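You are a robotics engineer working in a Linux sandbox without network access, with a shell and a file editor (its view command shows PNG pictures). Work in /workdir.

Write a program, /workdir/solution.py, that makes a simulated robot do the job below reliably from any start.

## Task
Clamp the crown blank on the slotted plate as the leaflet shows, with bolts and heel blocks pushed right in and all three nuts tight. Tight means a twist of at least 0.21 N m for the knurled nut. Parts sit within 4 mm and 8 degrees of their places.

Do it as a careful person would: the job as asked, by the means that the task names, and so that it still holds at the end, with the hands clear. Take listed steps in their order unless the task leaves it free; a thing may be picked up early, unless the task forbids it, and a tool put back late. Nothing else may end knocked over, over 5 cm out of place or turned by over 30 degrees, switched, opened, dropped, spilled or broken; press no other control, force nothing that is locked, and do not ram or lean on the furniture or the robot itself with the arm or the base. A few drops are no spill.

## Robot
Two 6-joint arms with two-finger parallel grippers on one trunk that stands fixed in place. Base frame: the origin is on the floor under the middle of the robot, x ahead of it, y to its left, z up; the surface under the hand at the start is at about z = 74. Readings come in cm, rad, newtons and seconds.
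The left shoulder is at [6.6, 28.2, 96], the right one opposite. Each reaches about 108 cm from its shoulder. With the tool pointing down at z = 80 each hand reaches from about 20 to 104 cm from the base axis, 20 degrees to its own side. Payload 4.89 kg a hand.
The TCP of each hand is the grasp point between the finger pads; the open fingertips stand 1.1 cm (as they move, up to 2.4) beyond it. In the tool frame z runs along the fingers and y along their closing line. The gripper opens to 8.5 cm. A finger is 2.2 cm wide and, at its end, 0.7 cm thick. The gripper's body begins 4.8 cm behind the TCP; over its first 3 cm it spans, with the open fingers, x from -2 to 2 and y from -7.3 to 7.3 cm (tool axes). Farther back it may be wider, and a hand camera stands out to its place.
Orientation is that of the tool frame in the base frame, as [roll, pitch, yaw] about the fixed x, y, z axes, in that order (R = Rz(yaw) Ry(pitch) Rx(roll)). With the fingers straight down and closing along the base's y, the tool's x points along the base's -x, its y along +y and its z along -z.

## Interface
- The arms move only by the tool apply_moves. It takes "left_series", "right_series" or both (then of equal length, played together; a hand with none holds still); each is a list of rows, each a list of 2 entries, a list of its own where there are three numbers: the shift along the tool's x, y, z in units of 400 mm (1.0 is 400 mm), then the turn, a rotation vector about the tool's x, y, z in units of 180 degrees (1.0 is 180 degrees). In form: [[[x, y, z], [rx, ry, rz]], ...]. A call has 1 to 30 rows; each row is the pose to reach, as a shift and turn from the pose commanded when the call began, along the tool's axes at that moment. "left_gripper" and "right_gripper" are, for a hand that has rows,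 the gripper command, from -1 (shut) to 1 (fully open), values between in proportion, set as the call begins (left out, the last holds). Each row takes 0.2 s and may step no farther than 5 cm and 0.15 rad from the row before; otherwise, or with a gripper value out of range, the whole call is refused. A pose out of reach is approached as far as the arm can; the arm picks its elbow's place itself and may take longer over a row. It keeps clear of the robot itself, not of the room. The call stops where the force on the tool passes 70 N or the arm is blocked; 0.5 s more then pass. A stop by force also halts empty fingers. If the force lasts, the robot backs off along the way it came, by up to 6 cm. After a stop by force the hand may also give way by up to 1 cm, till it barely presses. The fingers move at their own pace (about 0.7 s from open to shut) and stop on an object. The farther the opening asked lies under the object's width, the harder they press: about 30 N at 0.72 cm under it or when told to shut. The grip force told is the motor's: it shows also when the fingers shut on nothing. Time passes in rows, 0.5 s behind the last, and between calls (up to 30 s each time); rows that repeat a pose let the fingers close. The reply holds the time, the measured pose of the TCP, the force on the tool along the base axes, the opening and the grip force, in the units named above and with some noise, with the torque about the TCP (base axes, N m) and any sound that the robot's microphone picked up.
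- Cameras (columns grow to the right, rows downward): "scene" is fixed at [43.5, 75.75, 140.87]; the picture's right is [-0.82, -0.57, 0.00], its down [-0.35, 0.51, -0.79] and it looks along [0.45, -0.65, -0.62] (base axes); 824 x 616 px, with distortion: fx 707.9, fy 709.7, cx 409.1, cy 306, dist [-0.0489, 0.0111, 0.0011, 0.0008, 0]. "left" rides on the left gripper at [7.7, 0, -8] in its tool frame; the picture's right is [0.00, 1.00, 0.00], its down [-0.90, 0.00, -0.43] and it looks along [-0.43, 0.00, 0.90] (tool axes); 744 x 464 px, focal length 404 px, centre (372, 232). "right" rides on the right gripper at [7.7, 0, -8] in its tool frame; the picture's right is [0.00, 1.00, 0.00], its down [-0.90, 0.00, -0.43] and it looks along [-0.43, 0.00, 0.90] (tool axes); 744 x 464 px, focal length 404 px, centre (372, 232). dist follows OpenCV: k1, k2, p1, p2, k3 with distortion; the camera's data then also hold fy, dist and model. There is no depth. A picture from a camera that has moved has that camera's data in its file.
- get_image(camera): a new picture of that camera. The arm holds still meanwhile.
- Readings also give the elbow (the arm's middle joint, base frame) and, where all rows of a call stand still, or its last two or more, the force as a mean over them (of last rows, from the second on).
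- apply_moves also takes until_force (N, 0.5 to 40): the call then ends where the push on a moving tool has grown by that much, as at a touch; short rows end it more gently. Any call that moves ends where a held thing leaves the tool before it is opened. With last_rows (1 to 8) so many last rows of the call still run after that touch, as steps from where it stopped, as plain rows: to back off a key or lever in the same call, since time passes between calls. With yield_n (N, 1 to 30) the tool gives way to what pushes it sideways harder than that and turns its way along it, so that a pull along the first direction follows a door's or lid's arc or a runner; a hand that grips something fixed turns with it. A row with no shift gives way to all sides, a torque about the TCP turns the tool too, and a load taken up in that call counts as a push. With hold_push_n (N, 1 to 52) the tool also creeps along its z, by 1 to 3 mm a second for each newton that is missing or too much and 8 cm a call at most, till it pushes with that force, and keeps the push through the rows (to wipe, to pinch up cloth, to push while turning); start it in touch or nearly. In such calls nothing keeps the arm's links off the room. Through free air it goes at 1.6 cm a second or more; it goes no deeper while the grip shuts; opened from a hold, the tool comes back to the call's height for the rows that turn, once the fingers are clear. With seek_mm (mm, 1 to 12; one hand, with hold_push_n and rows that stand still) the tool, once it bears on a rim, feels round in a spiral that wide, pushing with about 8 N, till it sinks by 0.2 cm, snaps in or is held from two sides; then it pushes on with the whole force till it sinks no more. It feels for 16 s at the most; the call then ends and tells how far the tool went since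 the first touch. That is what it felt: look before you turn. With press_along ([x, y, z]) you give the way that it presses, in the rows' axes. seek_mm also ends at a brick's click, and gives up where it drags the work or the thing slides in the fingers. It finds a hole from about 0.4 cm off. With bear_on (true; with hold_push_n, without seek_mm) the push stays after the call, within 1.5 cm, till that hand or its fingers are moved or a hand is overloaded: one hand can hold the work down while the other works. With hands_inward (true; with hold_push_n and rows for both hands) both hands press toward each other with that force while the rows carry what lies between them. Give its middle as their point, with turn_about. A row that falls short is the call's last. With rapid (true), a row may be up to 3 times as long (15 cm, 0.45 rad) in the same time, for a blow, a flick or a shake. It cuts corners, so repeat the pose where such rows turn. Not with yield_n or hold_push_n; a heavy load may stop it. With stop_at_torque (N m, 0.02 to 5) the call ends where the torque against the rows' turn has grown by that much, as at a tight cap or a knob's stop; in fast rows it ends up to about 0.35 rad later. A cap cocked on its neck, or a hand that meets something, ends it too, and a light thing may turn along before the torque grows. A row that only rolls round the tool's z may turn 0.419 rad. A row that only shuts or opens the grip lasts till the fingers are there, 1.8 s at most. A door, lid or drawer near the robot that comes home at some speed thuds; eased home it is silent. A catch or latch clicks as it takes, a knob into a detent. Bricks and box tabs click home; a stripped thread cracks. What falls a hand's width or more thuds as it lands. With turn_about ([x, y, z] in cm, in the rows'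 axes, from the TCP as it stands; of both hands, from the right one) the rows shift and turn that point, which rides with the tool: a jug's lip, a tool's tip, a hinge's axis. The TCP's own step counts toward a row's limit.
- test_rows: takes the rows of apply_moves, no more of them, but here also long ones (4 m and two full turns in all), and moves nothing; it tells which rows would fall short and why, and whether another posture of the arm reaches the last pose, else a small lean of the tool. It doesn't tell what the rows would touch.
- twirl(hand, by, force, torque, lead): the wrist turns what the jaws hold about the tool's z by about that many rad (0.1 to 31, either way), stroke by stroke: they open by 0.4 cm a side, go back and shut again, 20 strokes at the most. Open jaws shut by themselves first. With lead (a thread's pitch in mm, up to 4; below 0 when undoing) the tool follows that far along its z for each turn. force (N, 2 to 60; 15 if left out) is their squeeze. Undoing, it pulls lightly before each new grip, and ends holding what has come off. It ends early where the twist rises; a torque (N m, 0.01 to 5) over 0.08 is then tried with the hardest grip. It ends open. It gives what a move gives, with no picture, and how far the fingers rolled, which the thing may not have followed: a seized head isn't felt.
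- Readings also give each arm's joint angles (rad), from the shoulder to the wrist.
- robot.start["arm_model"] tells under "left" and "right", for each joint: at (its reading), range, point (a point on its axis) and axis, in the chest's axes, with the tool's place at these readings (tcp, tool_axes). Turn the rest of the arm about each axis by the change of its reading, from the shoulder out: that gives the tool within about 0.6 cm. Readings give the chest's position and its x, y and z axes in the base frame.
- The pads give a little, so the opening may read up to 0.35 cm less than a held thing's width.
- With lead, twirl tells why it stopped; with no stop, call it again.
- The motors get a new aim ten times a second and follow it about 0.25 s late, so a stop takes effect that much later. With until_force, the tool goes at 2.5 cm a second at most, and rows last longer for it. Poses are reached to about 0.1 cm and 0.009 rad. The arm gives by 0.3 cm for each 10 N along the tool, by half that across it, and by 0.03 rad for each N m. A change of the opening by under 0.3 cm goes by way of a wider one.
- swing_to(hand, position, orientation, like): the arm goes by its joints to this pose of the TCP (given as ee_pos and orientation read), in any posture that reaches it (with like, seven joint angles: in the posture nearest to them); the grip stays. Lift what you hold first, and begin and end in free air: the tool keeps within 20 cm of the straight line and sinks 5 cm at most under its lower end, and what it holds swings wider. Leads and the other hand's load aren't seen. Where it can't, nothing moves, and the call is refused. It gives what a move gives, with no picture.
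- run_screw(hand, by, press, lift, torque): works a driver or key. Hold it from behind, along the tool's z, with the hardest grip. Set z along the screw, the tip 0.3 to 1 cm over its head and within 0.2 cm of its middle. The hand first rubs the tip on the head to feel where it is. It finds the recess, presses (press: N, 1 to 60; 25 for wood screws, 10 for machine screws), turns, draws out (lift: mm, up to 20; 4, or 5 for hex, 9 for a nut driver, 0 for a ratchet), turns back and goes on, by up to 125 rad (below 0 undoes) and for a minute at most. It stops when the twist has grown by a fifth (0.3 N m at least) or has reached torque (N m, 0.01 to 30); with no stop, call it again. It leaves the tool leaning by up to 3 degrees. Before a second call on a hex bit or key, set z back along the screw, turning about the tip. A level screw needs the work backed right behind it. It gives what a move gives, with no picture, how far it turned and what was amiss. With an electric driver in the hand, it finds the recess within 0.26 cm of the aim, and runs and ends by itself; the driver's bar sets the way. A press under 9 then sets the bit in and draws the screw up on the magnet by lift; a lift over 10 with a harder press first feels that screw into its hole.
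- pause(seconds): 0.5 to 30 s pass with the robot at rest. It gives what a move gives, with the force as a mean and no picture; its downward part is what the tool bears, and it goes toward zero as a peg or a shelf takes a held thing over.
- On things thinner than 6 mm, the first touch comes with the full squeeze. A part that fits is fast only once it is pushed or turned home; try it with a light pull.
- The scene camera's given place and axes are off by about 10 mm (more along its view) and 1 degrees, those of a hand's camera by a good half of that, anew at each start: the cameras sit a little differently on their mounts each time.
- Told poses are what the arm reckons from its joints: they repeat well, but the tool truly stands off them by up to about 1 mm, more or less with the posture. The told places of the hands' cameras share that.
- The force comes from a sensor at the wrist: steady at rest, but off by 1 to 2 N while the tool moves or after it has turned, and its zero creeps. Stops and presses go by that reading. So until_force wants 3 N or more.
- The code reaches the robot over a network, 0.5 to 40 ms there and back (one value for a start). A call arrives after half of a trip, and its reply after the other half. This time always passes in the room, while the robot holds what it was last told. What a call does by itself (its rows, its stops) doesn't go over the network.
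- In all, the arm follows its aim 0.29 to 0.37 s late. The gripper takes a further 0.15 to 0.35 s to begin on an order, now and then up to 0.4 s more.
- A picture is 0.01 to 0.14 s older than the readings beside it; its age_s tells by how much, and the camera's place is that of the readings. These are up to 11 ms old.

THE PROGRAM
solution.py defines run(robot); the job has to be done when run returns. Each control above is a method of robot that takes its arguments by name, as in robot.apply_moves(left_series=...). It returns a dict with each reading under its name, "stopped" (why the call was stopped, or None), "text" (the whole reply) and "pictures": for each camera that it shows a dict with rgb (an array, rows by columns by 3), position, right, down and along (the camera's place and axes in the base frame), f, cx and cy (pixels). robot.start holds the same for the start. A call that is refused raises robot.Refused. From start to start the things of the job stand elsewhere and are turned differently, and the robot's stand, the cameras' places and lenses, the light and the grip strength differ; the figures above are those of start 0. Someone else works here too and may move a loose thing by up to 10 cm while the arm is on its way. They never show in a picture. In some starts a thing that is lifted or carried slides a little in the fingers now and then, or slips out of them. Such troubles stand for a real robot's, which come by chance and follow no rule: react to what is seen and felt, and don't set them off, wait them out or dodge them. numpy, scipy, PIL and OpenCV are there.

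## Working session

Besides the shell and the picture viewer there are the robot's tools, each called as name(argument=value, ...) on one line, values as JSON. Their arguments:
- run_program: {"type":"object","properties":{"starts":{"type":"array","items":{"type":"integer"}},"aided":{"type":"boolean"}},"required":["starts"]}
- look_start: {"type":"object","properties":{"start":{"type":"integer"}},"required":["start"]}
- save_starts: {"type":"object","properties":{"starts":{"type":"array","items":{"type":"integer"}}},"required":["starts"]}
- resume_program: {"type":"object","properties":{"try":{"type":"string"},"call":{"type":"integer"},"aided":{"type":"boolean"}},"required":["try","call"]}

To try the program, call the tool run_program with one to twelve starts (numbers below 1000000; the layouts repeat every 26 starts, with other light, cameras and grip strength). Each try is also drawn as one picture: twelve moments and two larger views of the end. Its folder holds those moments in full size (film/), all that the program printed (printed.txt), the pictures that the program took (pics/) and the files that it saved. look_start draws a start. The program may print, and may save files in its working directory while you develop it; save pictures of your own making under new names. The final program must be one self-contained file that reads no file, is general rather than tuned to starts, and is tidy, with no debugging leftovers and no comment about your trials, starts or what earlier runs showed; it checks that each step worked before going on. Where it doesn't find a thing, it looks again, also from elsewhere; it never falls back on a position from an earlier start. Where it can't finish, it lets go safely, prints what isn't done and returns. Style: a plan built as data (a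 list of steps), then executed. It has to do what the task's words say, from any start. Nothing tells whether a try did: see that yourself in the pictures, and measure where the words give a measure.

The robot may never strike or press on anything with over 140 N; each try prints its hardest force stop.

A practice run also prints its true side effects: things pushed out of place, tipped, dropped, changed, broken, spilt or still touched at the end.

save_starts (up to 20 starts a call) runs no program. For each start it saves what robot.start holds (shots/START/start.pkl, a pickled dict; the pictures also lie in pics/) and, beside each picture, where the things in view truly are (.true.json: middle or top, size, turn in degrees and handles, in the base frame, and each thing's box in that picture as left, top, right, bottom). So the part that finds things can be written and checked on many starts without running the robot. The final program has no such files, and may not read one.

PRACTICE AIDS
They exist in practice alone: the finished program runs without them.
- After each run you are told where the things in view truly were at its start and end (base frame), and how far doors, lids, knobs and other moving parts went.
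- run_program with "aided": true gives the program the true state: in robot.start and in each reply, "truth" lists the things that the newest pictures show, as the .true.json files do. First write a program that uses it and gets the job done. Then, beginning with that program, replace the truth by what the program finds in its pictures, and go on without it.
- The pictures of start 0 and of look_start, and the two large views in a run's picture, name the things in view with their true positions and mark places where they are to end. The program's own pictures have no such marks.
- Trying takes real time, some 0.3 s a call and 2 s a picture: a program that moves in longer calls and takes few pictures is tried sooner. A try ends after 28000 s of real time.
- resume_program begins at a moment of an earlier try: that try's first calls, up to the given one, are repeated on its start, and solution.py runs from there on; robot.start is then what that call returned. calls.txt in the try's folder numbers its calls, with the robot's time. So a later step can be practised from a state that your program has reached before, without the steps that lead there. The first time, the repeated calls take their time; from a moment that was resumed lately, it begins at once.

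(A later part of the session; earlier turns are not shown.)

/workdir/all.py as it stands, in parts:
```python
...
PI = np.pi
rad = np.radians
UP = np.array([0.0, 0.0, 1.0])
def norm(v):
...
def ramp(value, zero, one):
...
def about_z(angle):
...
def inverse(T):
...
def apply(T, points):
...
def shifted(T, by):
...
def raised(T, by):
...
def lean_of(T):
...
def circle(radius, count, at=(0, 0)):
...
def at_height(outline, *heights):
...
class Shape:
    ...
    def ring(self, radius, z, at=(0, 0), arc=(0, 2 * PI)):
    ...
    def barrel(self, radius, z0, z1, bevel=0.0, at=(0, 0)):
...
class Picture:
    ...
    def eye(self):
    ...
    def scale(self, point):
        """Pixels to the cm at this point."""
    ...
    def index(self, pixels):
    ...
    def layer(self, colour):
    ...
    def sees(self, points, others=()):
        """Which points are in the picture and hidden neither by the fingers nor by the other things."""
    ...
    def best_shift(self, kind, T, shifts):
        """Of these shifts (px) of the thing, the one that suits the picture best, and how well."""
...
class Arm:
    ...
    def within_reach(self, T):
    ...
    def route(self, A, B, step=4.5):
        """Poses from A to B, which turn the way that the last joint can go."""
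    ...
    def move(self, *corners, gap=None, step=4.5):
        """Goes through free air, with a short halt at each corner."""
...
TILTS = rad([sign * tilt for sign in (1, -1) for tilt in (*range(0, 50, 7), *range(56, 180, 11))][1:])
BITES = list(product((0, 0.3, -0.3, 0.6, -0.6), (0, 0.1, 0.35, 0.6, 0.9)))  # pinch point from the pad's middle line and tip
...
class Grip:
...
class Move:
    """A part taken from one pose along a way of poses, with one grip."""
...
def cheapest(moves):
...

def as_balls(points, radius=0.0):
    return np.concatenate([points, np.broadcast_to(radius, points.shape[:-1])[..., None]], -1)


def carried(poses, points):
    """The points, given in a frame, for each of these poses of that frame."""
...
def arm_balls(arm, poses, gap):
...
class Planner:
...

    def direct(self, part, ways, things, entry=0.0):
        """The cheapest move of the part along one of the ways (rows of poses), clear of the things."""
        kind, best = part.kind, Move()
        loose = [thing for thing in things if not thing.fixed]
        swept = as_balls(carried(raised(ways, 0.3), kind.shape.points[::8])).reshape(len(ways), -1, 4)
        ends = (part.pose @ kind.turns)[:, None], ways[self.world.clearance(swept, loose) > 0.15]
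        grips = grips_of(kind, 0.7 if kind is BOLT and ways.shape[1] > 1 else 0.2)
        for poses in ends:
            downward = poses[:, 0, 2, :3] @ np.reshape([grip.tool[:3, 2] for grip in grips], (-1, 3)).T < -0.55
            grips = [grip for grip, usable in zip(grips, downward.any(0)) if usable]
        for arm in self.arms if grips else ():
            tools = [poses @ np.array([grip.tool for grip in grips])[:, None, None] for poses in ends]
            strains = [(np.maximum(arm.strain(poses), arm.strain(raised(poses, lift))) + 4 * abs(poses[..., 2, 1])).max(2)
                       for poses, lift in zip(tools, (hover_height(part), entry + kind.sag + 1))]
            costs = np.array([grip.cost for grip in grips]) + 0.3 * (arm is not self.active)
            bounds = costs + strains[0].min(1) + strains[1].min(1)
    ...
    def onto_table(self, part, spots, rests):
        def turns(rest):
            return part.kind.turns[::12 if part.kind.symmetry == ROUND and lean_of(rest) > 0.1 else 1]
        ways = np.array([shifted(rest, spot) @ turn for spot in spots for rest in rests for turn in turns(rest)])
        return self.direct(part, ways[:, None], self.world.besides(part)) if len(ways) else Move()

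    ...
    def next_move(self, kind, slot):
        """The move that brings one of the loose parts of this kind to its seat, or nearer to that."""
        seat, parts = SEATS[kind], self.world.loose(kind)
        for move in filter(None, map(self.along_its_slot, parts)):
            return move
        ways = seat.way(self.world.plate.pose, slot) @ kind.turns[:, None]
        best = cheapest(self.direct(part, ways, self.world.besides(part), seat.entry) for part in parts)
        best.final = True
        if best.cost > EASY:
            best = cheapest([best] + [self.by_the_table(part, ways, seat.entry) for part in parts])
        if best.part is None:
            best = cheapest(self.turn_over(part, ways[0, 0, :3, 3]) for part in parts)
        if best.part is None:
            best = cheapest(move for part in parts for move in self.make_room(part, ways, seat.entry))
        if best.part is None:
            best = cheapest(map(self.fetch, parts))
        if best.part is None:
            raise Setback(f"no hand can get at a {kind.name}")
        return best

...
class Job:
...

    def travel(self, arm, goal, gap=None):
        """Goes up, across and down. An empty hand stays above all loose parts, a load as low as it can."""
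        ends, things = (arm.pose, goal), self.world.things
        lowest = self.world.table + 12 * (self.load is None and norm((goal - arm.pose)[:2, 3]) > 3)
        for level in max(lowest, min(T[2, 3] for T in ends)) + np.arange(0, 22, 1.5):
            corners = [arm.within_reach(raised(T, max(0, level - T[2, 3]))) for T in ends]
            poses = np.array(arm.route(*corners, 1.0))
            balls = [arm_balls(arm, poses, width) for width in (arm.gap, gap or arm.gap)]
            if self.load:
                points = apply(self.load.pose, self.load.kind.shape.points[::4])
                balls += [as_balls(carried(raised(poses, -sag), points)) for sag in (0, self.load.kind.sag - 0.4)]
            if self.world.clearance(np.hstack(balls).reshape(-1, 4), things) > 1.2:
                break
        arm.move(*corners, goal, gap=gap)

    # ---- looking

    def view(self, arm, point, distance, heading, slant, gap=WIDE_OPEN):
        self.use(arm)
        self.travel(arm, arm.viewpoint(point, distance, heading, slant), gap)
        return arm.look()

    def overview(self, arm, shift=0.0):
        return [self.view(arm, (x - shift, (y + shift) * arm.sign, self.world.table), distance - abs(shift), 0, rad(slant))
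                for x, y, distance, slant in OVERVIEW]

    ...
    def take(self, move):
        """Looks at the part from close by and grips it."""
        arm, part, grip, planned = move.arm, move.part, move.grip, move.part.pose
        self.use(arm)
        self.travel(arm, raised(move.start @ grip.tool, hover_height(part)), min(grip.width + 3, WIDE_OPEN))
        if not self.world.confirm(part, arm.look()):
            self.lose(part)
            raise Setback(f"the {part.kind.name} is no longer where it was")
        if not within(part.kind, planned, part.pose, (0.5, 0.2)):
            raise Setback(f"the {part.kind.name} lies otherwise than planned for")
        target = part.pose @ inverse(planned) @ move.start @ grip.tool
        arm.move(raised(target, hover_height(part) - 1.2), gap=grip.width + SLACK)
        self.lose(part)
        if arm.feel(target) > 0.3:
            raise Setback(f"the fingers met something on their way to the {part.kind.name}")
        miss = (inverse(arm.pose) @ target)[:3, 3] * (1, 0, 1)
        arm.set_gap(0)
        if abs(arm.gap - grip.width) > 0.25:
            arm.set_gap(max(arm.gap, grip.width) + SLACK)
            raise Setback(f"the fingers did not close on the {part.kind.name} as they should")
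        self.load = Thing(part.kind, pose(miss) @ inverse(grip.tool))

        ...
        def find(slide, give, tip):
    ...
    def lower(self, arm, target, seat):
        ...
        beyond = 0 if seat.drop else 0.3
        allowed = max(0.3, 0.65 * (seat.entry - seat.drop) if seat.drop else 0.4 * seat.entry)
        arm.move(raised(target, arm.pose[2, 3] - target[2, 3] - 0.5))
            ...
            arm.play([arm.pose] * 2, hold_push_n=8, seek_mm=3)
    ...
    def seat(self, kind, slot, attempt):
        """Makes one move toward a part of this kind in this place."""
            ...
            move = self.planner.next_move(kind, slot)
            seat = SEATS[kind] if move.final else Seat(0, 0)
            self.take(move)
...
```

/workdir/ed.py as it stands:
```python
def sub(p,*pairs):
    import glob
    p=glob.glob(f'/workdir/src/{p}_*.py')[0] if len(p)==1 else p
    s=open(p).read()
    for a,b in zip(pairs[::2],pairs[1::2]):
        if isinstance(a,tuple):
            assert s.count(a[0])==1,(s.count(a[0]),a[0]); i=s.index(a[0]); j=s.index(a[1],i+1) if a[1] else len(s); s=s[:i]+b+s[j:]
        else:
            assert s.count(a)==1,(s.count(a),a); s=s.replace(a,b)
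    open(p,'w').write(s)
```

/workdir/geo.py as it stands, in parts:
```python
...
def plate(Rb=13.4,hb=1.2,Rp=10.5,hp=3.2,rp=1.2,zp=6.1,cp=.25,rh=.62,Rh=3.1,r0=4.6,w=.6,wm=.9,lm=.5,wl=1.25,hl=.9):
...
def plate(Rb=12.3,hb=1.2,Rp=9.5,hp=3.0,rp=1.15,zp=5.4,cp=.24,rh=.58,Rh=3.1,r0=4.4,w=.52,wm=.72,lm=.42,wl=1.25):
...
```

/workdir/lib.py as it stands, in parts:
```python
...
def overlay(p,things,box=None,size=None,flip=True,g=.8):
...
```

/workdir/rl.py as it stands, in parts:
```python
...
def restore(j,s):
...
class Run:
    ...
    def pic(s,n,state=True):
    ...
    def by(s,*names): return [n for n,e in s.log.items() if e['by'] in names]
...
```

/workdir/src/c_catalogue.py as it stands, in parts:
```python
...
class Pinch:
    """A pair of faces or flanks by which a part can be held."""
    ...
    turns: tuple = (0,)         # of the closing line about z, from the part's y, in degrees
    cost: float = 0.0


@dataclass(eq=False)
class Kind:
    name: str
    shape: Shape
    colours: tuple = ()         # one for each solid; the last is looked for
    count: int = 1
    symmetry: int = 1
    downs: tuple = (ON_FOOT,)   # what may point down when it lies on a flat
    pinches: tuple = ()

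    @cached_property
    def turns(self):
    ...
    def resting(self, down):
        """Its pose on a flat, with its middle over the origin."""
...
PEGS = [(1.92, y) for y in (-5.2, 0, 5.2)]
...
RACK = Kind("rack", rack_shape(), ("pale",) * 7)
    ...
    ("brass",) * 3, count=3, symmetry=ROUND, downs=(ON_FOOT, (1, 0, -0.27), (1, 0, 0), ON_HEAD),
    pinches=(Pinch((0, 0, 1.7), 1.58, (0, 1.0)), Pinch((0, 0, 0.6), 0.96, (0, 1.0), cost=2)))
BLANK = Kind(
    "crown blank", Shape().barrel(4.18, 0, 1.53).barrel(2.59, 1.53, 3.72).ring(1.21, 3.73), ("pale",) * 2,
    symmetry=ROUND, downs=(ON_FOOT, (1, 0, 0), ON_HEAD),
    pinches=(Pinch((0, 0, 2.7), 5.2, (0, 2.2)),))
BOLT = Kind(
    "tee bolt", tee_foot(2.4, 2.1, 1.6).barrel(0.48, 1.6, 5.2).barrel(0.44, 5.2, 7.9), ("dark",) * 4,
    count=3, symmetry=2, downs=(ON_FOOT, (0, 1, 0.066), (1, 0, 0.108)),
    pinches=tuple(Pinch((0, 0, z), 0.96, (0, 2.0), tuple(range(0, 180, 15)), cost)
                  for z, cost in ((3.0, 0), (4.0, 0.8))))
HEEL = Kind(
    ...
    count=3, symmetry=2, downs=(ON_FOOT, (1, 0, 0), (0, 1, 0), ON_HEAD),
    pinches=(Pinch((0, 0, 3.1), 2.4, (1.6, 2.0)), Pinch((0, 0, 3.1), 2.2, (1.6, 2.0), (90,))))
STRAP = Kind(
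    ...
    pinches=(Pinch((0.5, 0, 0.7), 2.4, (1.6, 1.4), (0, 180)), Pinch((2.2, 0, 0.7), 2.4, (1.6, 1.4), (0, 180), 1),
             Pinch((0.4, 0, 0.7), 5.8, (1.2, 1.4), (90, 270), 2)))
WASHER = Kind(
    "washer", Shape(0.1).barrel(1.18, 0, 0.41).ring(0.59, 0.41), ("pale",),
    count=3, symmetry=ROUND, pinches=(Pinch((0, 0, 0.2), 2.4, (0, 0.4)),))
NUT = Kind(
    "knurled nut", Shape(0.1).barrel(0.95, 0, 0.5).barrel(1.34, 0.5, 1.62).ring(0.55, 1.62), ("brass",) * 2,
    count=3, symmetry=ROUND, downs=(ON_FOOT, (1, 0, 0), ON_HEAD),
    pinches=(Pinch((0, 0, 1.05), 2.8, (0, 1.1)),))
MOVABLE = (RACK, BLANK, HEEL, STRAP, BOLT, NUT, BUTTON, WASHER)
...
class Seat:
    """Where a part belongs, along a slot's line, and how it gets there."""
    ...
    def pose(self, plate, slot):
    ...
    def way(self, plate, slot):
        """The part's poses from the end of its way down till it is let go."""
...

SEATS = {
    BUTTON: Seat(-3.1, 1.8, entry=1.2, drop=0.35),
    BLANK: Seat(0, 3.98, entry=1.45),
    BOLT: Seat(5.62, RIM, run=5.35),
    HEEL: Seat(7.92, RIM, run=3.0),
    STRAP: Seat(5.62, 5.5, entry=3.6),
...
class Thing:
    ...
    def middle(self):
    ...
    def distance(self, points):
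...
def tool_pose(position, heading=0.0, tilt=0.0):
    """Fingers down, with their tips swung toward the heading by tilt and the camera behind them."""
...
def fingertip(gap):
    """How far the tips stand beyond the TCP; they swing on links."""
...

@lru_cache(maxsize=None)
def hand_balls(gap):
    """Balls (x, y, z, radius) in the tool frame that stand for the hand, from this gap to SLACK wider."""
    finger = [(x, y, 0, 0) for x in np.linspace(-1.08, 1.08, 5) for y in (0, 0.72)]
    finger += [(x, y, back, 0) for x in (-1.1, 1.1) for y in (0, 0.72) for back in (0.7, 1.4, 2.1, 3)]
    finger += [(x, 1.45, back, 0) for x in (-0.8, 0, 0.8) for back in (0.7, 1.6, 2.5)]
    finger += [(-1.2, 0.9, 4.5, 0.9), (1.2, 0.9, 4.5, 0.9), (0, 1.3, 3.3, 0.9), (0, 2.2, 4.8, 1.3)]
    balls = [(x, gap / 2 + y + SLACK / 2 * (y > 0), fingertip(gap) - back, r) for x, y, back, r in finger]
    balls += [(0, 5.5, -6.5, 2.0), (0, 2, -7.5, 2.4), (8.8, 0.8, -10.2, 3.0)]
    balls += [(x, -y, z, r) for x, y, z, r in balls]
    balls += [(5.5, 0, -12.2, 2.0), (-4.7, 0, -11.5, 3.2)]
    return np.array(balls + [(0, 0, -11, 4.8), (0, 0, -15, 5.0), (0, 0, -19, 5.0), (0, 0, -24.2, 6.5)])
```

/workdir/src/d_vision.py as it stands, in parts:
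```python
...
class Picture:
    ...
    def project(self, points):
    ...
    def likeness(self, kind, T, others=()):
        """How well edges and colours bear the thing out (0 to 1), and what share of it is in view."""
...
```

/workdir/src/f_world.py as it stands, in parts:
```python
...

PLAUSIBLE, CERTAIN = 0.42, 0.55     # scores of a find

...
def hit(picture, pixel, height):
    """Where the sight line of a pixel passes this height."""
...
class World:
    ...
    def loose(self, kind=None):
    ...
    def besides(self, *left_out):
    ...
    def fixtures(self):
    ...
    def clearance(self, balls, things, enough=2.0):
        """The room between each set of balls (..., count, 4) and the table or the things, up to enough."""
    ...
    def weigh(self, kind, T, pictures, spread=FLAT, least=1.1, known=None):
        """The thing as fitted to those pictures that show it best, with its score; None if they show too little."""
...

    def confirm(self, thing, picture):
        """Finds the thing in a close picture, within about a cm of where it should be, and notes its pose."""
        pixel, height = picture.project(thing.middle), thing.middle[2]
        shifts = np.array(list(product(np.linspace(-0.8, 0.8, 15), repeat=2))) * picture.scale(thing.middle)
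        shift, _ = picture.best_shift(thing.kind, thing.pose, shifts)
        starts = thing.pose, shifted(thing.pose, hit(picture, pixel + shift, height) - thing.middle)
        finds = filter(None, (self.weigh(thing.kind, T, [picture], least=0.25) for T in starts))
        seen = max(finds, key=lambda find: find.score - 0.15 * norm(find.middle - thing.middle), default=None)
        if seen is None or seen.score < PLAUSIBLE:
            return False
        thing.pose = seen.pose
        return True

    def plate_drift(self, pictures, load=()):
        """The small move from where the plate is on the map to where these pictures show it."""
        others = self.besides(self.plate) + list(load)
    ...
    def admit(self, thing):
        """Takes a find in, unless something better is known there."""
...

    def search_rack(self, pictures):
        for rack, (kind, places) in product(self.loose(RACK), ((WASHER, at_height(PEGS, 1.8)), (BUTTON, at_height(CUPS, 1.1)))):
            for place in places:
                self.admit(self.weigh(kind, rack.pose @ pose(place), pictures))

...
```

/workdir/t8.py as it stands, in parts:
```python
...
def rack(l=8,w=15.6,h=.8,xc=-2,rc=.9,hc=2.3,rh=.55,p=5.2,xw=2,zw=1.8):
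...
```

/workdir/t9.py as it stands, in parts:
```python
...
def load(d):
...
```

```bash
cd /workdir; cat > t17.py <<'E'
from rl import *
r=Run('019_start125'); ims=[]
a=Thing(WASHER,pose((88.9,-3.2,76.9))); b=Thing(WASHER,pose((87.8,-10.5,75.1)))
def box(p,t,h): c=p.project(t.middle); return (*(c-h),*(c+h))
ns=[n for n in r.by('view') if 372<n<380]
for k in ns:
    p=r.pic(k); ims.append(overlay(p,[],box(p,a,50),300)); w=r.job.world; print(k,p.likeness(WASHER,a.pose,w.fixtures()),p.likeness(WASHER,b.pose,w.fixtures()))
p=r.pic(371); ims.append(overlay(p,[b],box(p,b,150),300)); print(p.likeness(WASHER,b.pose,r.job.world.fixtures()))
r=Run('019_start130')
for k in (408,418,428):
    p=r.pic(k); t=r.job.world.loose(NUT)[0]; ims.append(overlay(p,[t],box(p,t,90),300))
r=Run('019_start129'); t=Thing(RACK,pose((92.8,-21,74),rad(6)*UP)); p=r.pic(r.by('view')[8]); restore(r.job,r.states[30][1]); ims.append(overlay(p,[t],box(p,t,110),300))
print([ (x.kind.name,x.middle) for x in r.job.world.things if x.kind is RACK])
cv2.imwrite('v/a.png',np.vstack([np.hstack(ims[:4]),np.hstack(ims[4:])])[...,::-1])
E
python3 t17.py; cat src/d_vision.py
```

```text
375 (np.float64(0.6735828016198719), np.float64(0.9668874172185431)) (np.float64(0.8171610889522525), np.float64(0.8807947019867549))
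377 (np.float64(0.5406158392175374), np.float64(1.0)) (np.float64(0.5517481287713049), np.float64(0.28))
379 (np.float64(0.4727368868019486), np.float64(0.6333333333333333)) (np.float64(0.7640290671988013), np.float64(1.0))
(np.float64(0.05752103878906698), np.float64(0.087248322147651))
[('rack', array([ 92.92, -20.87,  75.11]))]
# --------------------------------------------------------------------- seeing

COLOURS = ("wood", "brass", "blue", "green", "dark", "pale")


def tints(image):
    """Redness, yellowness and lightness of each pixel."""
    red, green, blue = cv2.split(np.log(image + 8))
    return np.dstack([red - green, green - blue, green])


def table_tint(tint, usual):
    wood = tint[(abs(tint - (0.22, 0.31, 5)) < (0.13, 0.14, 0.9)).all(-1)]
    return np.median(wood, 0) if wood.size > 0.03 * tint.size else usual


def colour_layers(image, tint):
    """How well each pixel fits each of COLOURS, from its tint against the table's."""
    red, yellow, light = cv2.split(tint.astype(np.float32))
    glare = ramp(image[..., :2].min(-1), 225, 245) * ramp(light, 0.12, 0.22)
    wood = ramp(abs(red), 0.14, 0.07) * ramp(abs(yellow), 0.18, 0.1) * ramp(abs(light + 0.15), 0.6, 0.4)
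    brass = np.maximum(ramp(yellow - 1.2 * np.minimum(red, 0) * (light > 0.2), 0.12, 0.3),
                       glare * ramp(yellow, -0.25, -0.1))
    blue = ramp(yellow, -0.4, -0.52)
    green = ramp(red, -0.24, -0.34) * ramp(yellow, -0.36, -0.26)
    plain = (1 - green) * (1 - blue) * (1 - brass)
    dark = plain * ramp(light + 1.2 * np.minimum(yellow, 0), -0.4, -0.7)
    pale = plain * ramp(yellow, -0.08, -0.17) * ramp(light, -0.7, -0.3)
    return np.dstack([wood, brass, blue, green, dark, pale])


class Picture:
    """A picture of a hand camera. Its place follows the arm's latest calibration."""

    def __init__(self, arm, shot):
        self.arm, self.fingers = arm, finger_shape(arm.gap)
        self.focal, self.centre = shot["f"], np.array([shot["cx"], shot["cy"]]) - 0.5
        axes = Rotation.from_matrix(np.c_[shot["right"], shot["down"], shot["along"]])
        self.told = pose(shot["position"], axes.as_rotvec()) @ inverse(CAMERA_MOUNT)
        self.image = cv2.GaussianBlur(np.asarray(shot["rgb"], np.float32), (0, 0), 0.6)
        self.grain = np.median(norm(np.diff(self.image[::8], axis=1)))
        tint = tints(self.image)
        arm.table_tint = table_tint(tint[::4, ::4], arm.table_tint)
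        self.layers = colour_layers(self.image, tint - arm.table_tint).astype(np.float16)
        self.open = ~self.mask(self.fingers, self.tool, 3)
        self.open[:4] = self.open[-4:] = self.open[:, :4] = self.open[:, -4:] = False

    @property
    def tool(self):
        return self.arm.frame @ self.told

    @property
    def camera(self):
        return self.tool @ self.arm.mount

    @property
    def eye(self):
        return self.camera[:3, 3]

    def project(self, points):
        local = apply(inverse(self.camera), points)
        return local[..., :2] / np.maximum(local[..., 2:], 0.5) * self.focal + self.centre

    def rays(self, pixels):
        return np.c_[(np.atleast_2d(pixels) - self.centre) / self.focal,
                     np.ones(np.size(pixels) // 2)] @ self.camera[:3, :3].T

    def scale(self, point):
        """Pixels to the cm at this point."""
        return self.focal / max(apply(inverse(self.camera), point)[2], 1)

    def index(self, pixels):
        column, row = np.moveaxis(np.rint(pixels).astype(int), -1, 0)
        return row.clip(0, self.image.shape[0] - 1), column.clip(0, self.image.shape[1] - 1)

    def layer(self, colour):
        return self.layers[..., COLOURS.index(colour)]

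    def mask(self, shape, T, margin=0):
        mask = np.zeros(self.image.shape[:2], np.uint8)
        for corners in shape.corners:
            cv2.fillConvexPoly(mask, cv2.convexHull(np.rint(self.project(apply(T, corners))).astype(np.int32)), 1)
        return cv2.dilate(mask, np.ones((2 * margin + 1,) * 2)) > 0

    def sees(self, points, others=()):
        """Which points are in the picture and hidden neither by the fingers nor by the other things."""
        seen, eye = self.open[self.index(self.project(points))], self.eye
        rays = unit(points - eye)
        for thing in others:
            toward = thing.middle - eye
            if (toward @ toward - (rays[seen] @ toward) ** 2 < thing.kind.shape.radius ** 2).any():
                local = inverse(thing.pose)
                seen[seen] = ~thing.kind.shape.hides(apply(local, eye), apply(local, (points - 0.4 * rays)[seen]))
        return seen

    def outline(self, shape, T):
        """The edge points that face the camera, with their pixels and the normals there."""
        eye = apply(inverse(T), self.eye)
        points, tangents = shape.edges(eye)
        facing = ~shape.hides(eye, points)
        return self.trace(apply(T, points[facing]), tangents[facing] @ T[:3, :3].T)

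    def trace(self, points, tangents):
        pixels = self.project(points)
        return points, pixels, unit(self.project(points + 0.01 * tangents) - pixels)[:, ::-1] * (1, -1)

    def match(self, outline, keep, reach):
        """Seeks an edge within reach (px) of each kept point.

        Gives the points, the px that each goes along its normal per cm, the offsets found and their weights.
        """
        points, pixels, normals = (values[keep] for values in outline)
        if not len(points):
            return points, points, np.zeros(0), np.zeros(0)
        across = np.arange(-reach - 1, reach + 1.1, 0.5)
        line = pixels[:, None] + normals[:, None] * across[:, None]
        along = normals[:, None, ::-1] * (1, -1)
        strips = [cv2.remap(self.image, (line + k * along).astype(np.float32), None, cv2.INTER_CUBIC,
                            borderMode=cv2.BORDER_REPLICATE) for k in (-0.75, 0.75)]
        profile, sideways = (strips[0] + strips[1]) / 2, norm(strips[0] - strips[1])[:, 2:-2] / 1.5
        contrast = norm(profile[:, 2:] - profile[:, :-2])
        before, here, after = contrast[:, :-2], contrast[:, 1:-1], contrast[:, 2:]
        merit = here * (here >= before) * (here >= after) * np.exp(-(across[2:-2] / reach) ** 2)
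        best = np.arange(len(points)), merit.argmax(1)
        bend = np.minimum(before[best] - 2 * here[best] + after[best], -1e-6)
        offsets = across[2:-2][best[1]] + np.clip(0.25 * (before[best] - after[best]) / bend, -0.5, 0.5)
        slopes = np.c_[normals * self.focal, -(normals * (pixels - self.centre)).sum(1)]
        slopes = slopes / apply(inverse(self.camera), points)[:, 2:] @ self.camera[:3, :3].T
        weights = ramp(here[best] - 2 * self.grain, 0.5, 4) * ramp(sideways[best] / (here[best] + 0.1), 0.7, 0.35)
        return points, slopes, offsets, weights * (merit[best] > 0)

    def edges(self, shape, T, reach, others=()):
        outline = self.outline(shape, T)
        return self.match(outline, self.sees(outline[0], others), reach)

    def finger_edges(self, reach):
        outline = self.trace(apply(self.tool, self.fingers.points), self.fingers.tangents @ self.tool[:3, :3].T)
        return self.match(outline, (abs(outline[1] - self.centre) < self.centre - 8).all(1), reach)

    def probes(self, kind, T, width):
        """Pairs of pixels astride the thing's edges, with the colours due there (-1 beside the thing)."""
        points, pixels, normals = (values[::len(values) // 60 + 1] for values in self.outline(kind.shape, T))
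        pairs = pixels + np.multiply.outer((-1, 1), normals) * max(1.6, width * self.scale(T[:3, 3]))
        local = inverse(T)
        ends = apply(local, self.eye + self.rays(pairs.reshape(-1, 2)))
        entries = kind.shape.entries(apply(local, self.eye), ends, 0)
        colours = np.array([COLOURS.index(colour) for colour in kind.colours])[entries.argmin(0)]
        return points, pairs, np.where(np.isfinite(entries.min(0)), colours, -1).reshape(2, -1)

    def best_shift(self, kind, T, shifts):
        """Of these shifts (px) of the thing, the one that suits the picture best, and how well."""
        _, pairs, due = self.probes(kind, T, 0.16)
        at = self.index(pairs + shifts[:, None, None])
        inside, seen = due >= 0, self.open[at]
        colour = self.layers[(*at, np.where(inside, due, COLOURS.index(kind.colours[-1])))] * seen
        tones = self.image[at]
        contrast = ramp(abs(tones[:, 0] - tones[:, 1]).sum(-1), 12, 60) * seen.all(1)
        weights = np.where(inside, 1 / max(inside.sum(), 1), -0.5 / max((~inside).sum(), 1))
        merit = (colour * weights).sum((1, 2)) + contrast.mean(1)
        return shifts[merit.argmax()], merit.max()

    def likeness(self, kind, T, others=()):
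        """How well edges and colours bear the thing out (0 to 1), and what share of it is in view."""
        outline = self.outline(kind.shape, T)
        seen = self.sees(outline[0], others)
        points, pairs, due = self.probes(kind, T, 0.16)
        inside = (due >= 0) & self.sees(points, others)
        if seen.sum() < 10 or inside.sum() < 4:
            return 0.0, 0.0
        _, _, offsets, weights = self.match(outline, seen, 2)
        support = np.mean(weights * np.exp(-(offsets / np.hypot(1.1, 0.05 * self.scale(T[:3, 3]))) ** 2))
        fill = self.layers[(*self.index(pairs[inside]), due[inside])].astype(float).mean()
        return support * (0.2 + 0.8 * ramp(fill, 0.1, 0.7)), seen.mean()


def motion_rows(points, slopes, centre, axes):
    """How the offsets change with a shift along the axes and a turn about them through centre."""
    return np.c_[slopes @ axes, np.cross(points - centre, slopes) @ axes]


def robust_step(rows, offsets, weights, reach, spread, moved):
    """Least squares that discounts stray edges and holds the whole move to about spread."""
    step, stiffness = np.zeros(len(spread)), np.maximum(spread, 1e-6) ** -2.0
    for tolerance in np.array([2, 2, 2, 1, 1, 1, 1]) * reach / 5:
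        trust = weights / (1 + ((offsets - rows @ step) / tolerance) ** 2)
        step = np.linalg.solve(rows.T * trust @ rows + np.diag(stiffness), rows.T @ (trust * offsets) - stiffness * moved)
    return step


FLAT = (0.5, 0.5, 0, 0, 0, 0.2)
FREE = (0.5, 0.5, 0.5, 0.2, 0.2, 0.2)


def fit(shape, T, pictures, spread=FLAT, reaches=(5, 3, 2), others=(), axes=np.eye(3)):
    """Moves T till the shape's edges lie on those of the pictures. spread: how far it may go and turn."""
    moved = np.zeros(6)
    for reach in reaches:
        found = [picture.edges(shape, T, reach, others) for picture in pictures]
        points, slopes, offsets, weights = map(np.concatenate, zip(*found))
        centre = apply(T, shape.middle)
        step = robust_step(motion_rows(points, slopes, centre, axes), offsets,
                           weights * 30 / (weights.sum() + 60), reach, spread, moved)
        T = shifted(turned(T, axes @ step[3:], centre), axes @ step[:3])
        moved += step
    return T
```

View /workdir/v/a.png

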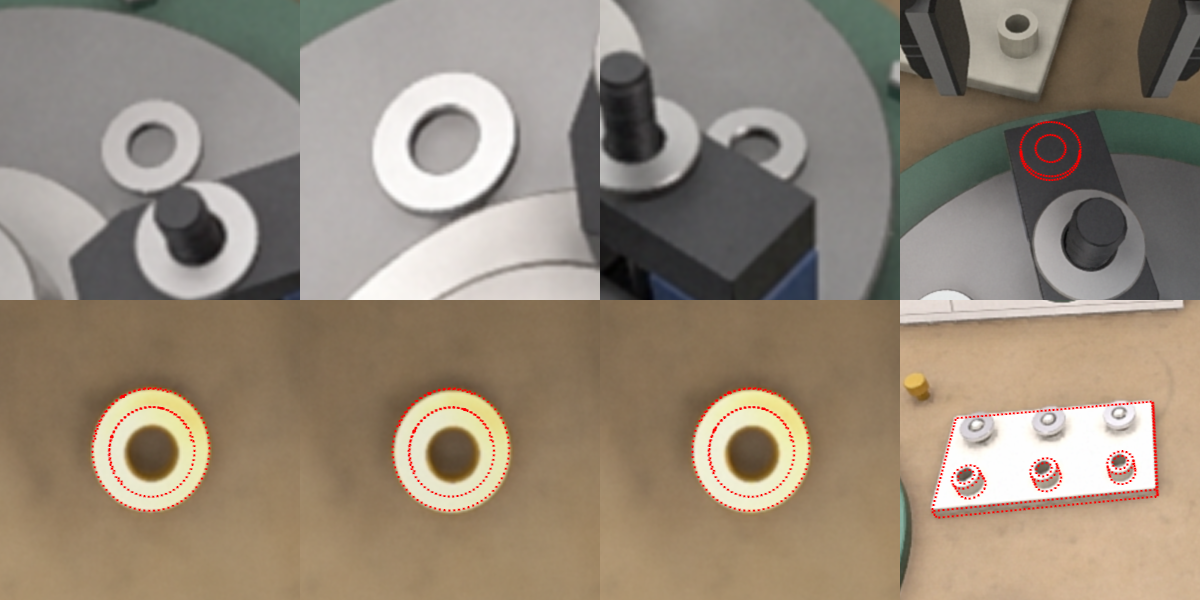

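```bash
cd /workdir && cat src/b_shapes.py | sed -n 1,92p; cat > t17.py <<'E'
from rl import *
r=Run('019_start130')
for k in (408,418,428,450):
    p=r.pic(k); t=(r.job.world.loose(NUT) or [Thing(NUT,pose((69.6,4.4,75.4)))])[0]; u=p.project(t.middle+np.c_[circle(1.,6),np.zeros(6)]); print(k,p.image[p.index(u)].astype(int).tolist(),p.layer('brass')[p.index(u)],p.arm.table_tint)
r=Run('019_start129'); P=[r.pic(n) for n in r.by('view')[:14]]; restore(r.job,r.states[30][1]); w=r.job.world; rack=w.loose(RACK)[0]
for place in at_height(PEGS,1.8):
    T=rack.pose@pose(place); t=w.weigh(WASHER,T,P); print(t.score,t.middle,[np.round(p.likeness(WASHER,t.pose),2).tolist() for p in P if p.sees(t.hull).mean()>.4])
for p in P:
    if p.sees(t.hull).mean()>.4: u=p.project(t.middle+np.c_[circle(.9,4),np.zeros(4)+.2]); print(p.image[p.index(u)].astype(int).tolist(),p.layer('pale')[p.index(u)],p.arm.table_tint,p.scale(t.middle))
E
python3 t17.py
```

```text
# -------------------------------------------------------------------- shapes

class Shape:
    """A union of convex solids, with points along the edges that a camera can see."""

    def __init__(self, spacing=0.12):
        self.spacing = spacing
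        self.corners = []
        self.planes = []
        self.barrels = []
        self.points = np.zeros((0, 3))
        self.tangents = np.zeros((0, 3))

    def steps(self, length):
        count = max(1, int(length / self.spacing + 0.37))
        return (np.arange(count)[:, None] + 0.5) / count

    def line(self, a, b):
        a, b = np.array(a, float), np.array(b, float)
        share = self.steps(norm(b - a))
        self.points = np.r_[self.points, a + share * (b - a)]
        self.tangents = np.r_[self.tangents, np.tile(unit(b - a), (len(share), 1))]
        return self

    def ring(self, radius, z, at=(0, 0), arc=(0, 2 * PI)):
        angle = arc[0] + (arc[1] - arc[0]) * self.steps((arc[1] - arc[0]) * min(radius, np.sqrt(radius)))
        outward = np.c_[np.cos(angle), np.sin(angle), 0 * angle]
        self.points = np.r_[self.points, radius * outward + [*at, z]]
        self.tangents = np.r_[self.tangents, np.cross(UP, outward)]
        return self

    def solid(self, corners):
        self.corners.append(np.array(corners, float))
        self.planes.append(np.unique(ConvexHull(corners).equations.round(6), axis=0))
        return self

    def prism(self, outline, z0, z1):
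        low, high = at_height(outline, z0), at_height(outline, z1)
        for i in range(len(low)):
            self.line(low[i - 1], low[i]).line(high[i - 1], high[i]).line(low[i], high[i])
        return self.solid(np.r_[low, high])

    def barrel(self, radius, z0, z1, bevel=0.0, at=(0, 0)):
        self.barrels.append((radius, (*at, z0) + self.steps(z1 - z0) * (z1 - bevel - z0) * UP))
        rims = [(radius, z0), (radius, z1 - bevel)] + [(radius - bevel, z1)] * bool(bevel)
        for r, z in rims:
            self.ring(r, z, at)
        sides = 4 * int(4 + radius)
        return self.solid(np.vstack([at_height(circle(r, sides, at), z) for r, z in rims]))

    @cached_property
    def hull(self):
        return np.vstack(self.corners)

    @cached_property
    def middle(self):
        return (self.hull.min(0) + self.hull.max(0)) / 2

    @cached_property
    def radius(self):
        return norm(self.hull - self.middle).max()

    def edges(self, eye):
        """Edge points and their tangents, with the flanks of the barrels as seen from eye."""
        points, tangents = [self.points], [self.tangents]
        for radius, axis in self.barrels:
            x, y, _ = eye - axis[0]
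            spread = np.arccos(radius / max(np.hypot(x, y), radius))
            for angle in np.arctan2(y, x) + np.array([-spread, spread]):
                points.append(axis + (radius * np.cos(angle), radius * np.sin(angle), 0))
                tangents.append(0 * axis + UP)
        return np.vstack(points), np.vstack(tangents)

    def entries(self, eye, points, grow=-0.02):
        """For each solid, at what share of the way from eye to each point it begins; inf if it is missed."""
        rays, found = (points - eye).astype(np.float32), []
        for planes in self.planes:
            slope = planes[:, :3].astype(np.float32) @ rays.T + 1e-12
            share = (grow - planes[:, :3] @ eye - planes[:, 3]).astype(np.float32)[:, None] / slope
            enter = np.where(slope < 0, share, 0).max(0)
            leave = np.where(slope > 0, share, np.inf).min(0)
            found.append(np.where(enter < leave, enter, np.inf))
        return np.array(found)

    def hides(self, eye, points, grow=-0.02):
        return self.entries(eye, points, grow).min(0) < 1

    def distance(self, points):
        """A lower bound of the distance from the shape; below zero inside it."""
        return np.min([(planes[:, :3] @ points.T + planes[:, 3:]).max(0) for planes in self.planes], 0)


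408 [[229, 229, 199], [231, 229, 196], [228, 228, 175], [231, 226, 141], [225, 212, 130], [229, 229, 183]] [0.09 0.12 0.28 1.   1.   0.2 ] [0.2  0.32 4.85]
418 [[225, 225, 196], [227, 225, 193], [226, 226, 178], [227, 222, 144], [222, 213, 130], [226, 225, 179]] [0.01 0.02 0.12 0.99 1.   0.04] [0.2  0.32 4.83]
428 [[235, 235, 205], [234, 234, 200], [237, 236, 185], [237, 233, 153], [235, 226, 147], [234, 235, 192]] [0.2  0.24 0.56 0.99 0.87 0.4 ] [0.2  0.32 4.88]
450 [[73, 48, 8], [101, 75, 25], [81, 59, 16], [75, 48, 14], [64, 42, 7], [71, 47, 8]] [1. 1. 1. 1. 1. 1.] [0.21 0.33 4.79]
0.22673943803638608 [ 90.43 -15.85  75.96] [[0.25, 1.0], [0.26, 1.0], [0.04, 0.5], [0.28, 1.0], [0.0, 0.39], [0.2, 1.0], [0.2, 1.0], [0.23, 1.0], [0.15, 1.0]]
0.199280577721286 [ 90.98 -21.05  75.96] [[0.29, 0.83], [0.28, 1.0], [0.25, 0.97], [0.24, 1.0], [0.18, 1.0], [0.18, 1.0], [0.2, 1.0], [0.13, 1.0]]
0.24480075275334542 [ 91.56 -26.31  75.96] [[0.33, 1.0], [0.26, 1.0], [0.15, 1.0], [0.2, 1.0], [0.29, 0.78]]
[[245, 229, 213], [227, 210, 192], [223, 212, 203], [243, 229, 214]] [0.95 1.   1.   0.96] [0.24 0.29 4.81] 8.802934156483678
[[233, 224, 214], [250, 246, 241], [252, 247, 242], [245, 241, 235]] [1.   0.78 0.79 0.8 ] [0.2  0.25 5.04] 8.59159685962598
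[[254, 254, 254], [252, 253, 252], [237, 236, 235], [253, 253, 252]] [0.93 0.94 0.95 0.91] [0.2  0.25 5.04] 10.4589976317538
[[254, 254, 248], [229, 224, 215], [246, 245, 243], [253, 253, 253]] [0.83 1.   0.94 0.98] [0.2  0.25 5.04] 10.443474496042526
[[242, 234, 225], [229, 221, 215], [237, 236, 235], [95, 92, 91]] [0.86 1.   0.95 0.53] [0.2  0.25 5.04] 8.563708074729373
```

```bash
cd /workdir && cat > /tmp/e.py <<'E'
import sys; sys.path.insert(0,'/workdir')
from ed import sub
sub('c','    cost: float = 0.0\n\n\n@dataclass(eq=False)\nclass Kind','''    cost: float = 0.0
    endwise: bool = False       # the closing line runs along the part's z instead

    def frames(self):
        return [pose(self.point, rad(turn) * UP) @ pose(rotvec=(PI / 2 * self.endwise, 0, 0)) for turn in self.turns]


@dataclass(eq=False)
class Kind''',
 '    pinches: tuple = ()\n','    pinches: tuple = ()\n    makeshifts: tuple = ()      # pinches that only serve to get it out of an awkward pose\n',
 'pinches=(Pinch((0, 0, 1.7), 1.58, (0, 1.0)), Pinch((0, 0, 0.6), 0.96, (0, 1.0), cost=2)))',
 '''pinches=(Pinch((0, 0, 1.7), 1.58, (0, 1.0)),),
    makeshifts=(Pinch((0, 0, 0.5), 0.96, (0, 1.0)), Pinch((0, 0, 1.1), 2.2, (0.7, 0.7), cost=1, endwise=True)))''',
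 '''                  for z, cost in ((3.0, 0), (4.0, 0.8))))''','''                  for z, cost in ((3.0, 0), (4.0, 0.8))),
    makeshifts=(*(Pinch((0, 0, z), 0.92, (0, 2.0), (0, 90), z - 4) for z in (5.5, 7.0)),
                Pinch((0, 0, 0.37), 1.81, (2.0, 0.7), cost=2), Pinch((0, 0, 0.37), 2.4, (1.5, 0.7), (90,), 2),
                Pinch((0, 0, 3.95), 7.9, (0.7, 0.7), cost=4, endwise=True)))''',
 'Pinch((0, 0, 3.1), 2.2, (1.6, 2.0), (90,))))','Pinch((0, 0, 3.1), 2.2, (1.6, 2.0), (90,))),\n    makeshifts=(Pinch((0, 0, 2.15), 4.3, (1.8, 1.5), cost=1, endwise=True),))',
 '(90, 270), 2)))','(90, 270), 2)),\n    makeshifts=tuple(Pinch((x, 0, 0.7), 1.4, (1.6, 1.6), cost=abs(x - 0.5), endwise=True) for x in (-1.4, 0.5, 2.4)))',
 'pinches=(Pinch((0, 0, 0.2), 2.4, (0, 0.4)),))','pinches=(Pinch((0, 0, 0.2), 2.4, (0, 0.4)),),\n    makeshifts=(Pinch((0.5, 0, 0.2), 0.41, (1.2, 1.6), cost=1, endwise=True),))',
 '.barrel(1.34, 0.5, 1.62).ring(0.55, 1.62), ("brass",) * 2,\n    count=3,','.barrel(1.34, 0.5, 1.62).ring(0.55, 0).ring(0.55, 1.62),\n    ("brass",) * 2, count=3,',
 'pinches=(Pinch((0, 0, 1.05), 2.8, (0, 1.1)),))','pinches=(Pinch((0, 0, 1.05), 2.8, (0, 1.1)),),\n    makeshifts=(Pinch((0, 0, 0.81), 1.62, (1.6, 1.6), cost=1, endwise=True),))')
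sub('g',('@lru_cache(maxsize=None)\ndef grips_of','def as_balls'),'''@lru_cache(maxsize=None)
def grips_of(kind, pinches, least=0.2):
    """The ways of holding a part by these pinches that cover at least this share of its faces."""
    grips = []
    for pinch, tilt, (aside, depth) in product(pinches, TILTS, BITES):
        tips = tool_pose((0, 0, 0), 0, tilt) @ pose((aside, 0, depth))
        face = [(x * pinch.face[0], 0, z * pinch.face[1]) for x, z in product(np.linspace(-0.45, 0.45, 7), repeat=2)]
        x, _, z = apply(inverse(tips), face).T
        cover = ramp(np.minimum(1.1 - abs(x), -z), 0, 0.5).mean()
        cost, hand = pinch.cost + 3 * (1 - cover) ** 2 + 0.3 * abs(aside), hand_balls(pinch.width + 0.2)
        for frame in pinch.frames() if cover > least else ():
            tool = frame @ tips @ pose(-fingertip(pinch.width) * UP)
            if (kind.shape.distance(apply(tool, hand[:, :3])) - hand[:, 3]).min() > 0.07:
                grips.append(Grip(tool, pinch.width, cost + 0.3 * abs(frame[1, 0])))
    return grips


''',
 '''    def direct(self, part, ways, things, entry=0.0):''','''    def direct(self, part, ways, things, entry=0.0, grips=None):''',
 '        grips = grips_of(kind, 0.7 if kind is BOLT and ways.shape[1] > 1 else 0.2)\n','        grips = grips or grips_of(kind, kind.pinches, 0.7 if kind is BOLT else 0.2)\n',
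 '''        return self.direct(part, ways[:, None], self.world.besides(part)) if len(ways) else Move()''',
 '''        grips = grips_of(part.kind, part.kind.pinches + part.kind.makeshifts)
        return self.direct(part, ways[:, None], self.world.besides(part), grips=grips) if len(ways) else Move()''',
 '''        if best.part is None:
            best = cheapest(map(self.fetch, parts))
''','',
 '''        if best.part is None:
            best = cheapest(move for part''','''        if best.part is None:
            best = cheapest(map(self.fetch, parts))
        if best.part is None:
            best = cheapest(move for part''')
sub('d','ramp(image[..., :2].min(-1), 225, 245)','ramp(image[..., :2].min(-1), 212, 232)')
sub('f',('    def confirm(self','    def plate_drift'),'''    def confirm(self, thing, picture):
        """Finds the thing within about a cm of where it should be and notes its pose. False if it is seen to be gone."""
        pixel, height = picture.project(thing.middle), thing.middle[2]
        shifts = np.array(list(product(np.linspace(-0.8, 0.8, 15), repeat=2))) * picture.scale(thing.middle)
        shift, _ = picture.best_shift(thing.kind, thing.pose, shifts)
        starts = thing.pose, shifted(thing.pose, hit(picture, pixel + shift, height) - thing.middle)
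        finds = [self.weigh(thing.kind, T, [picture], least=0.25) for T in starts]
        if finds[0]:
            seen = max(filter(None, finds), key=lambda find: find.score - 0.15 * norm(find.middle - thing.middle))
            if seen.score < POSSIBLE:
                return False
            thing.pose = seen.pose
        return True

''','PLAUSIBLE, CERTAIN = 0.42, 0.55     # scores','POSSIBLE, PLAUSIBLE, CERTAIN = 0.33, 0.42, 0.55     # scores',
'''    def search_rack(self, pictures):
''','''    def search_rack(self, pictures):
        for rack in self.loose(RACK):
            self.admit(self.weigh(RACK, rack.pose @ about_z(PI), pictures))
''')
sub('h',('    def travel(self','    # ---- looking'),'''    def travel(self, arm, goal, gap=None):
        """Goes up, across and down. An empty hand stays above all loose parts, a load as low as it can."""
        ends = arm.pose, goal

        def corners(levels):
            return [arm.within_reach(raised(T, max(0, level - T[2, 3]))) for T, level in zip(ends, levels)]

        def clear(levels):
            poses = np.array(arm.route(*corners(levels), 1.0))
            balls = [arm_balls(arm, poses, width) for width in (arm.gap, gap or arm.gap)]
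            if self.load:
                points = apply(self.load.pose, self.load.kind.shape.points[::4])
                balls += [as_balls(carried(raised(poses, -sag), points)) for sag in (0, self.load.kind.sag - 0.4)]
            return self.world.clearance(np.hstack(balls).reshape(-1, 4), self.world.things) > 1.2

        lowest = self.world.table + 12 * (self.load is None and norm((goal - arm.pose)[:2, 3]) > 3)
        levels = np.full(2, max(lowest, min(T[2, 3] for T in ends)))
        while not clear(levels) and levels[0] < self.world.table + 33:
            levels += 1.5
        for end, step in enumerate(1.5 * np.eye(2)):
            while self.load and levels[end] > ends[end][2, 3] and clear(levels - step):
                levels -= step
        arm.move(*corners(levels), goal, gap=gap)

''','if abs(arm.gap - grip.width) > 0.25:','if not -0.36 < arm.gap - grip.width < 0.25:',
 '''        allowed = max(0.3, 0.65 * (seat.entry - seat.drop) if seat.drop else 0.4 * seat.entry)''',
 '''        allowed = max(1.0 if seat is ON_TABLE else 0.3, (0.65 if seat.drop else 0.4) * (seat.entry - seat.drop))''',
 'SEATS[kind] if move.final else Seat(0, 0)','SEATS[kind] if move.final else ON_TABLE')
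sub('c','SEATS = {\n','ON_TABLE = Seat(0, 0)\nSEATS = {\n')
E
python3 /tmp/e.py; cat > t19.py <<'E'
# planner Monte Carlo: parts dropped near / on fixtures.  t19.py KINDS SEED N
from rl import *
rng=np.random.default_rng(int(sys.argv[2]))
RS=[Run(d) for d in ('018_start104','018_start115','018_start113','019_start123')]
def scene(kind,mode,trial):
    r=RS[trial%4]; j=r.job; ns=[k for k,v in r.states.items() if kind.name in v[0] and 'seat' in v[0]]
    restore(j,r.states[ns[-1]][1]); w=j.world; slot=[s for s in range(kind.count) if (kind,s) not in j.seated][0]
    p=w.loose(kind)[0]; c=w.plate.pose[:3,3]; down=kind.downs[rng.integers(len(kind.downs))]
    gap=lambda T:min(t.distance(apply(raised(T,.25),np.r_[kind.shape.points[::3],kind.shape.hull])).min() for t in w.besides(p))
    while 1:
        a=rng.uniform(0,7); d=np.array([np.cos(a),np.sin(a),0])
        spot={'touch':np.array([rng.uniform(60,100),rng.uniform(-45,45),w.table]),'top':c+d*rng.uniform(2,9.3)+3*UP,'rim':c+d*rng.uniform(9.5,12.2)+1.2*UP}[mode]
        T=shifted(about_z(rng.uniform(0,7))@kind.resting(down),spot)
        if gap(T)<.05: continue
        if mode!='touch': break
        for k in range(40):
            if gap(shifted(T,.1*d))<.03: break
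            T=shifted(T,.1*d)
        else: continue
        T=shifted(T,-rng.uniform(0,.3)*d); break
    p.pose=T; return j,w,p,slot,down
if __name__=='__main__':
 for kind in [k for k in SEATS if any(w in k.name for w in sys.argv[1].split(','))]:
  for mode in ('touch','top','rim')[:1 if kind is BLANK else 3]:
    out=[]
    for trial in range(int(sys.argv[3])):
        j,w,p,slot,down=scene(kind,mode,trial); s=''; t0=time.time()
        for k in range(8):
            try: m=j.planner.next_move(kind,slot)
            except Setback: s+='X(%d,%d,r%.0f,%s)'%(*p.middle[:2],norm((p.middle-w.plate.middle)[:2]),'ush'[int(lean_of(p.pose)/1.57+.5)]); break
            s+=('n' if getattr(m,'pushed',0) else m.arm.side[0]) if m.part is p else 'o'; m.part.pose=m.way[-1]; j.planner.active=m.arm
            if m.final or s[-1]=='n': break
        else: s+='LOOP'
        out.append(s+('/%ds'%(time.time()-t0) if time.time()-t0>30 else ''))
    print(kind.name,mode,' '.join(out),flush=True)
E
export OMP_NUM_THREADS=1; (timeout 570 python3 t19.py button,blank,washer,bolt 0 8 > /tmp/a.txt 2>&1 & timeout 570 python3 t19.py nut,heel,strap 0 8 > /tmp/b.txt 2>&1; wait); cat /tmp/a.txt /tmp/b.txt
```

```text
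rest button touch rrl rrr X(89,-8,r19,s) l l r r lll
rest button top ll rrr r lll lll rr r ll
rest button rim rrl rrr l ll oX(90,20,r12,s) rrr ll lll
crown blank touch r X(81,-31,r25,h) l l l X(68,-10,r15,h) X(77,-5,r15,h) l
tee bolt touch rrl rr rrr rr l ll rr rr
tee bolt top rrl ll X(87,16,r9,s) ll rrl lll ll lll
tee bolt rim r r ll l l lll l rrr
washer touch X(97,-15,r27,u) r X(94,16,r14,u) r rl r r r
washer top X(92,11,r5,u) r l l X(89,15,r6,u) r X(87,7,r5,u) X(82,3,r5,u)/35s
washer rim X(94,-1,r12,u) X(91,0,r11,u) l r X(96,17,r12,u) X(91,0,r11,u) r l
heel block touch lll ll r l rrr rr X(99,9,r17,s) llr
heel block top ll rr lll l l rrrr ll ll
heel block rim X(93,-1,r12,h) l X(94,12,r12,s) ll r X(93,-8,r11,s) lll ll
strap clamp touch ll rr ll rrr l rrr/49s rrr rrr
strap clamp top rrl rr rr lll lll/31s rrr/43s lll/36s lll
```

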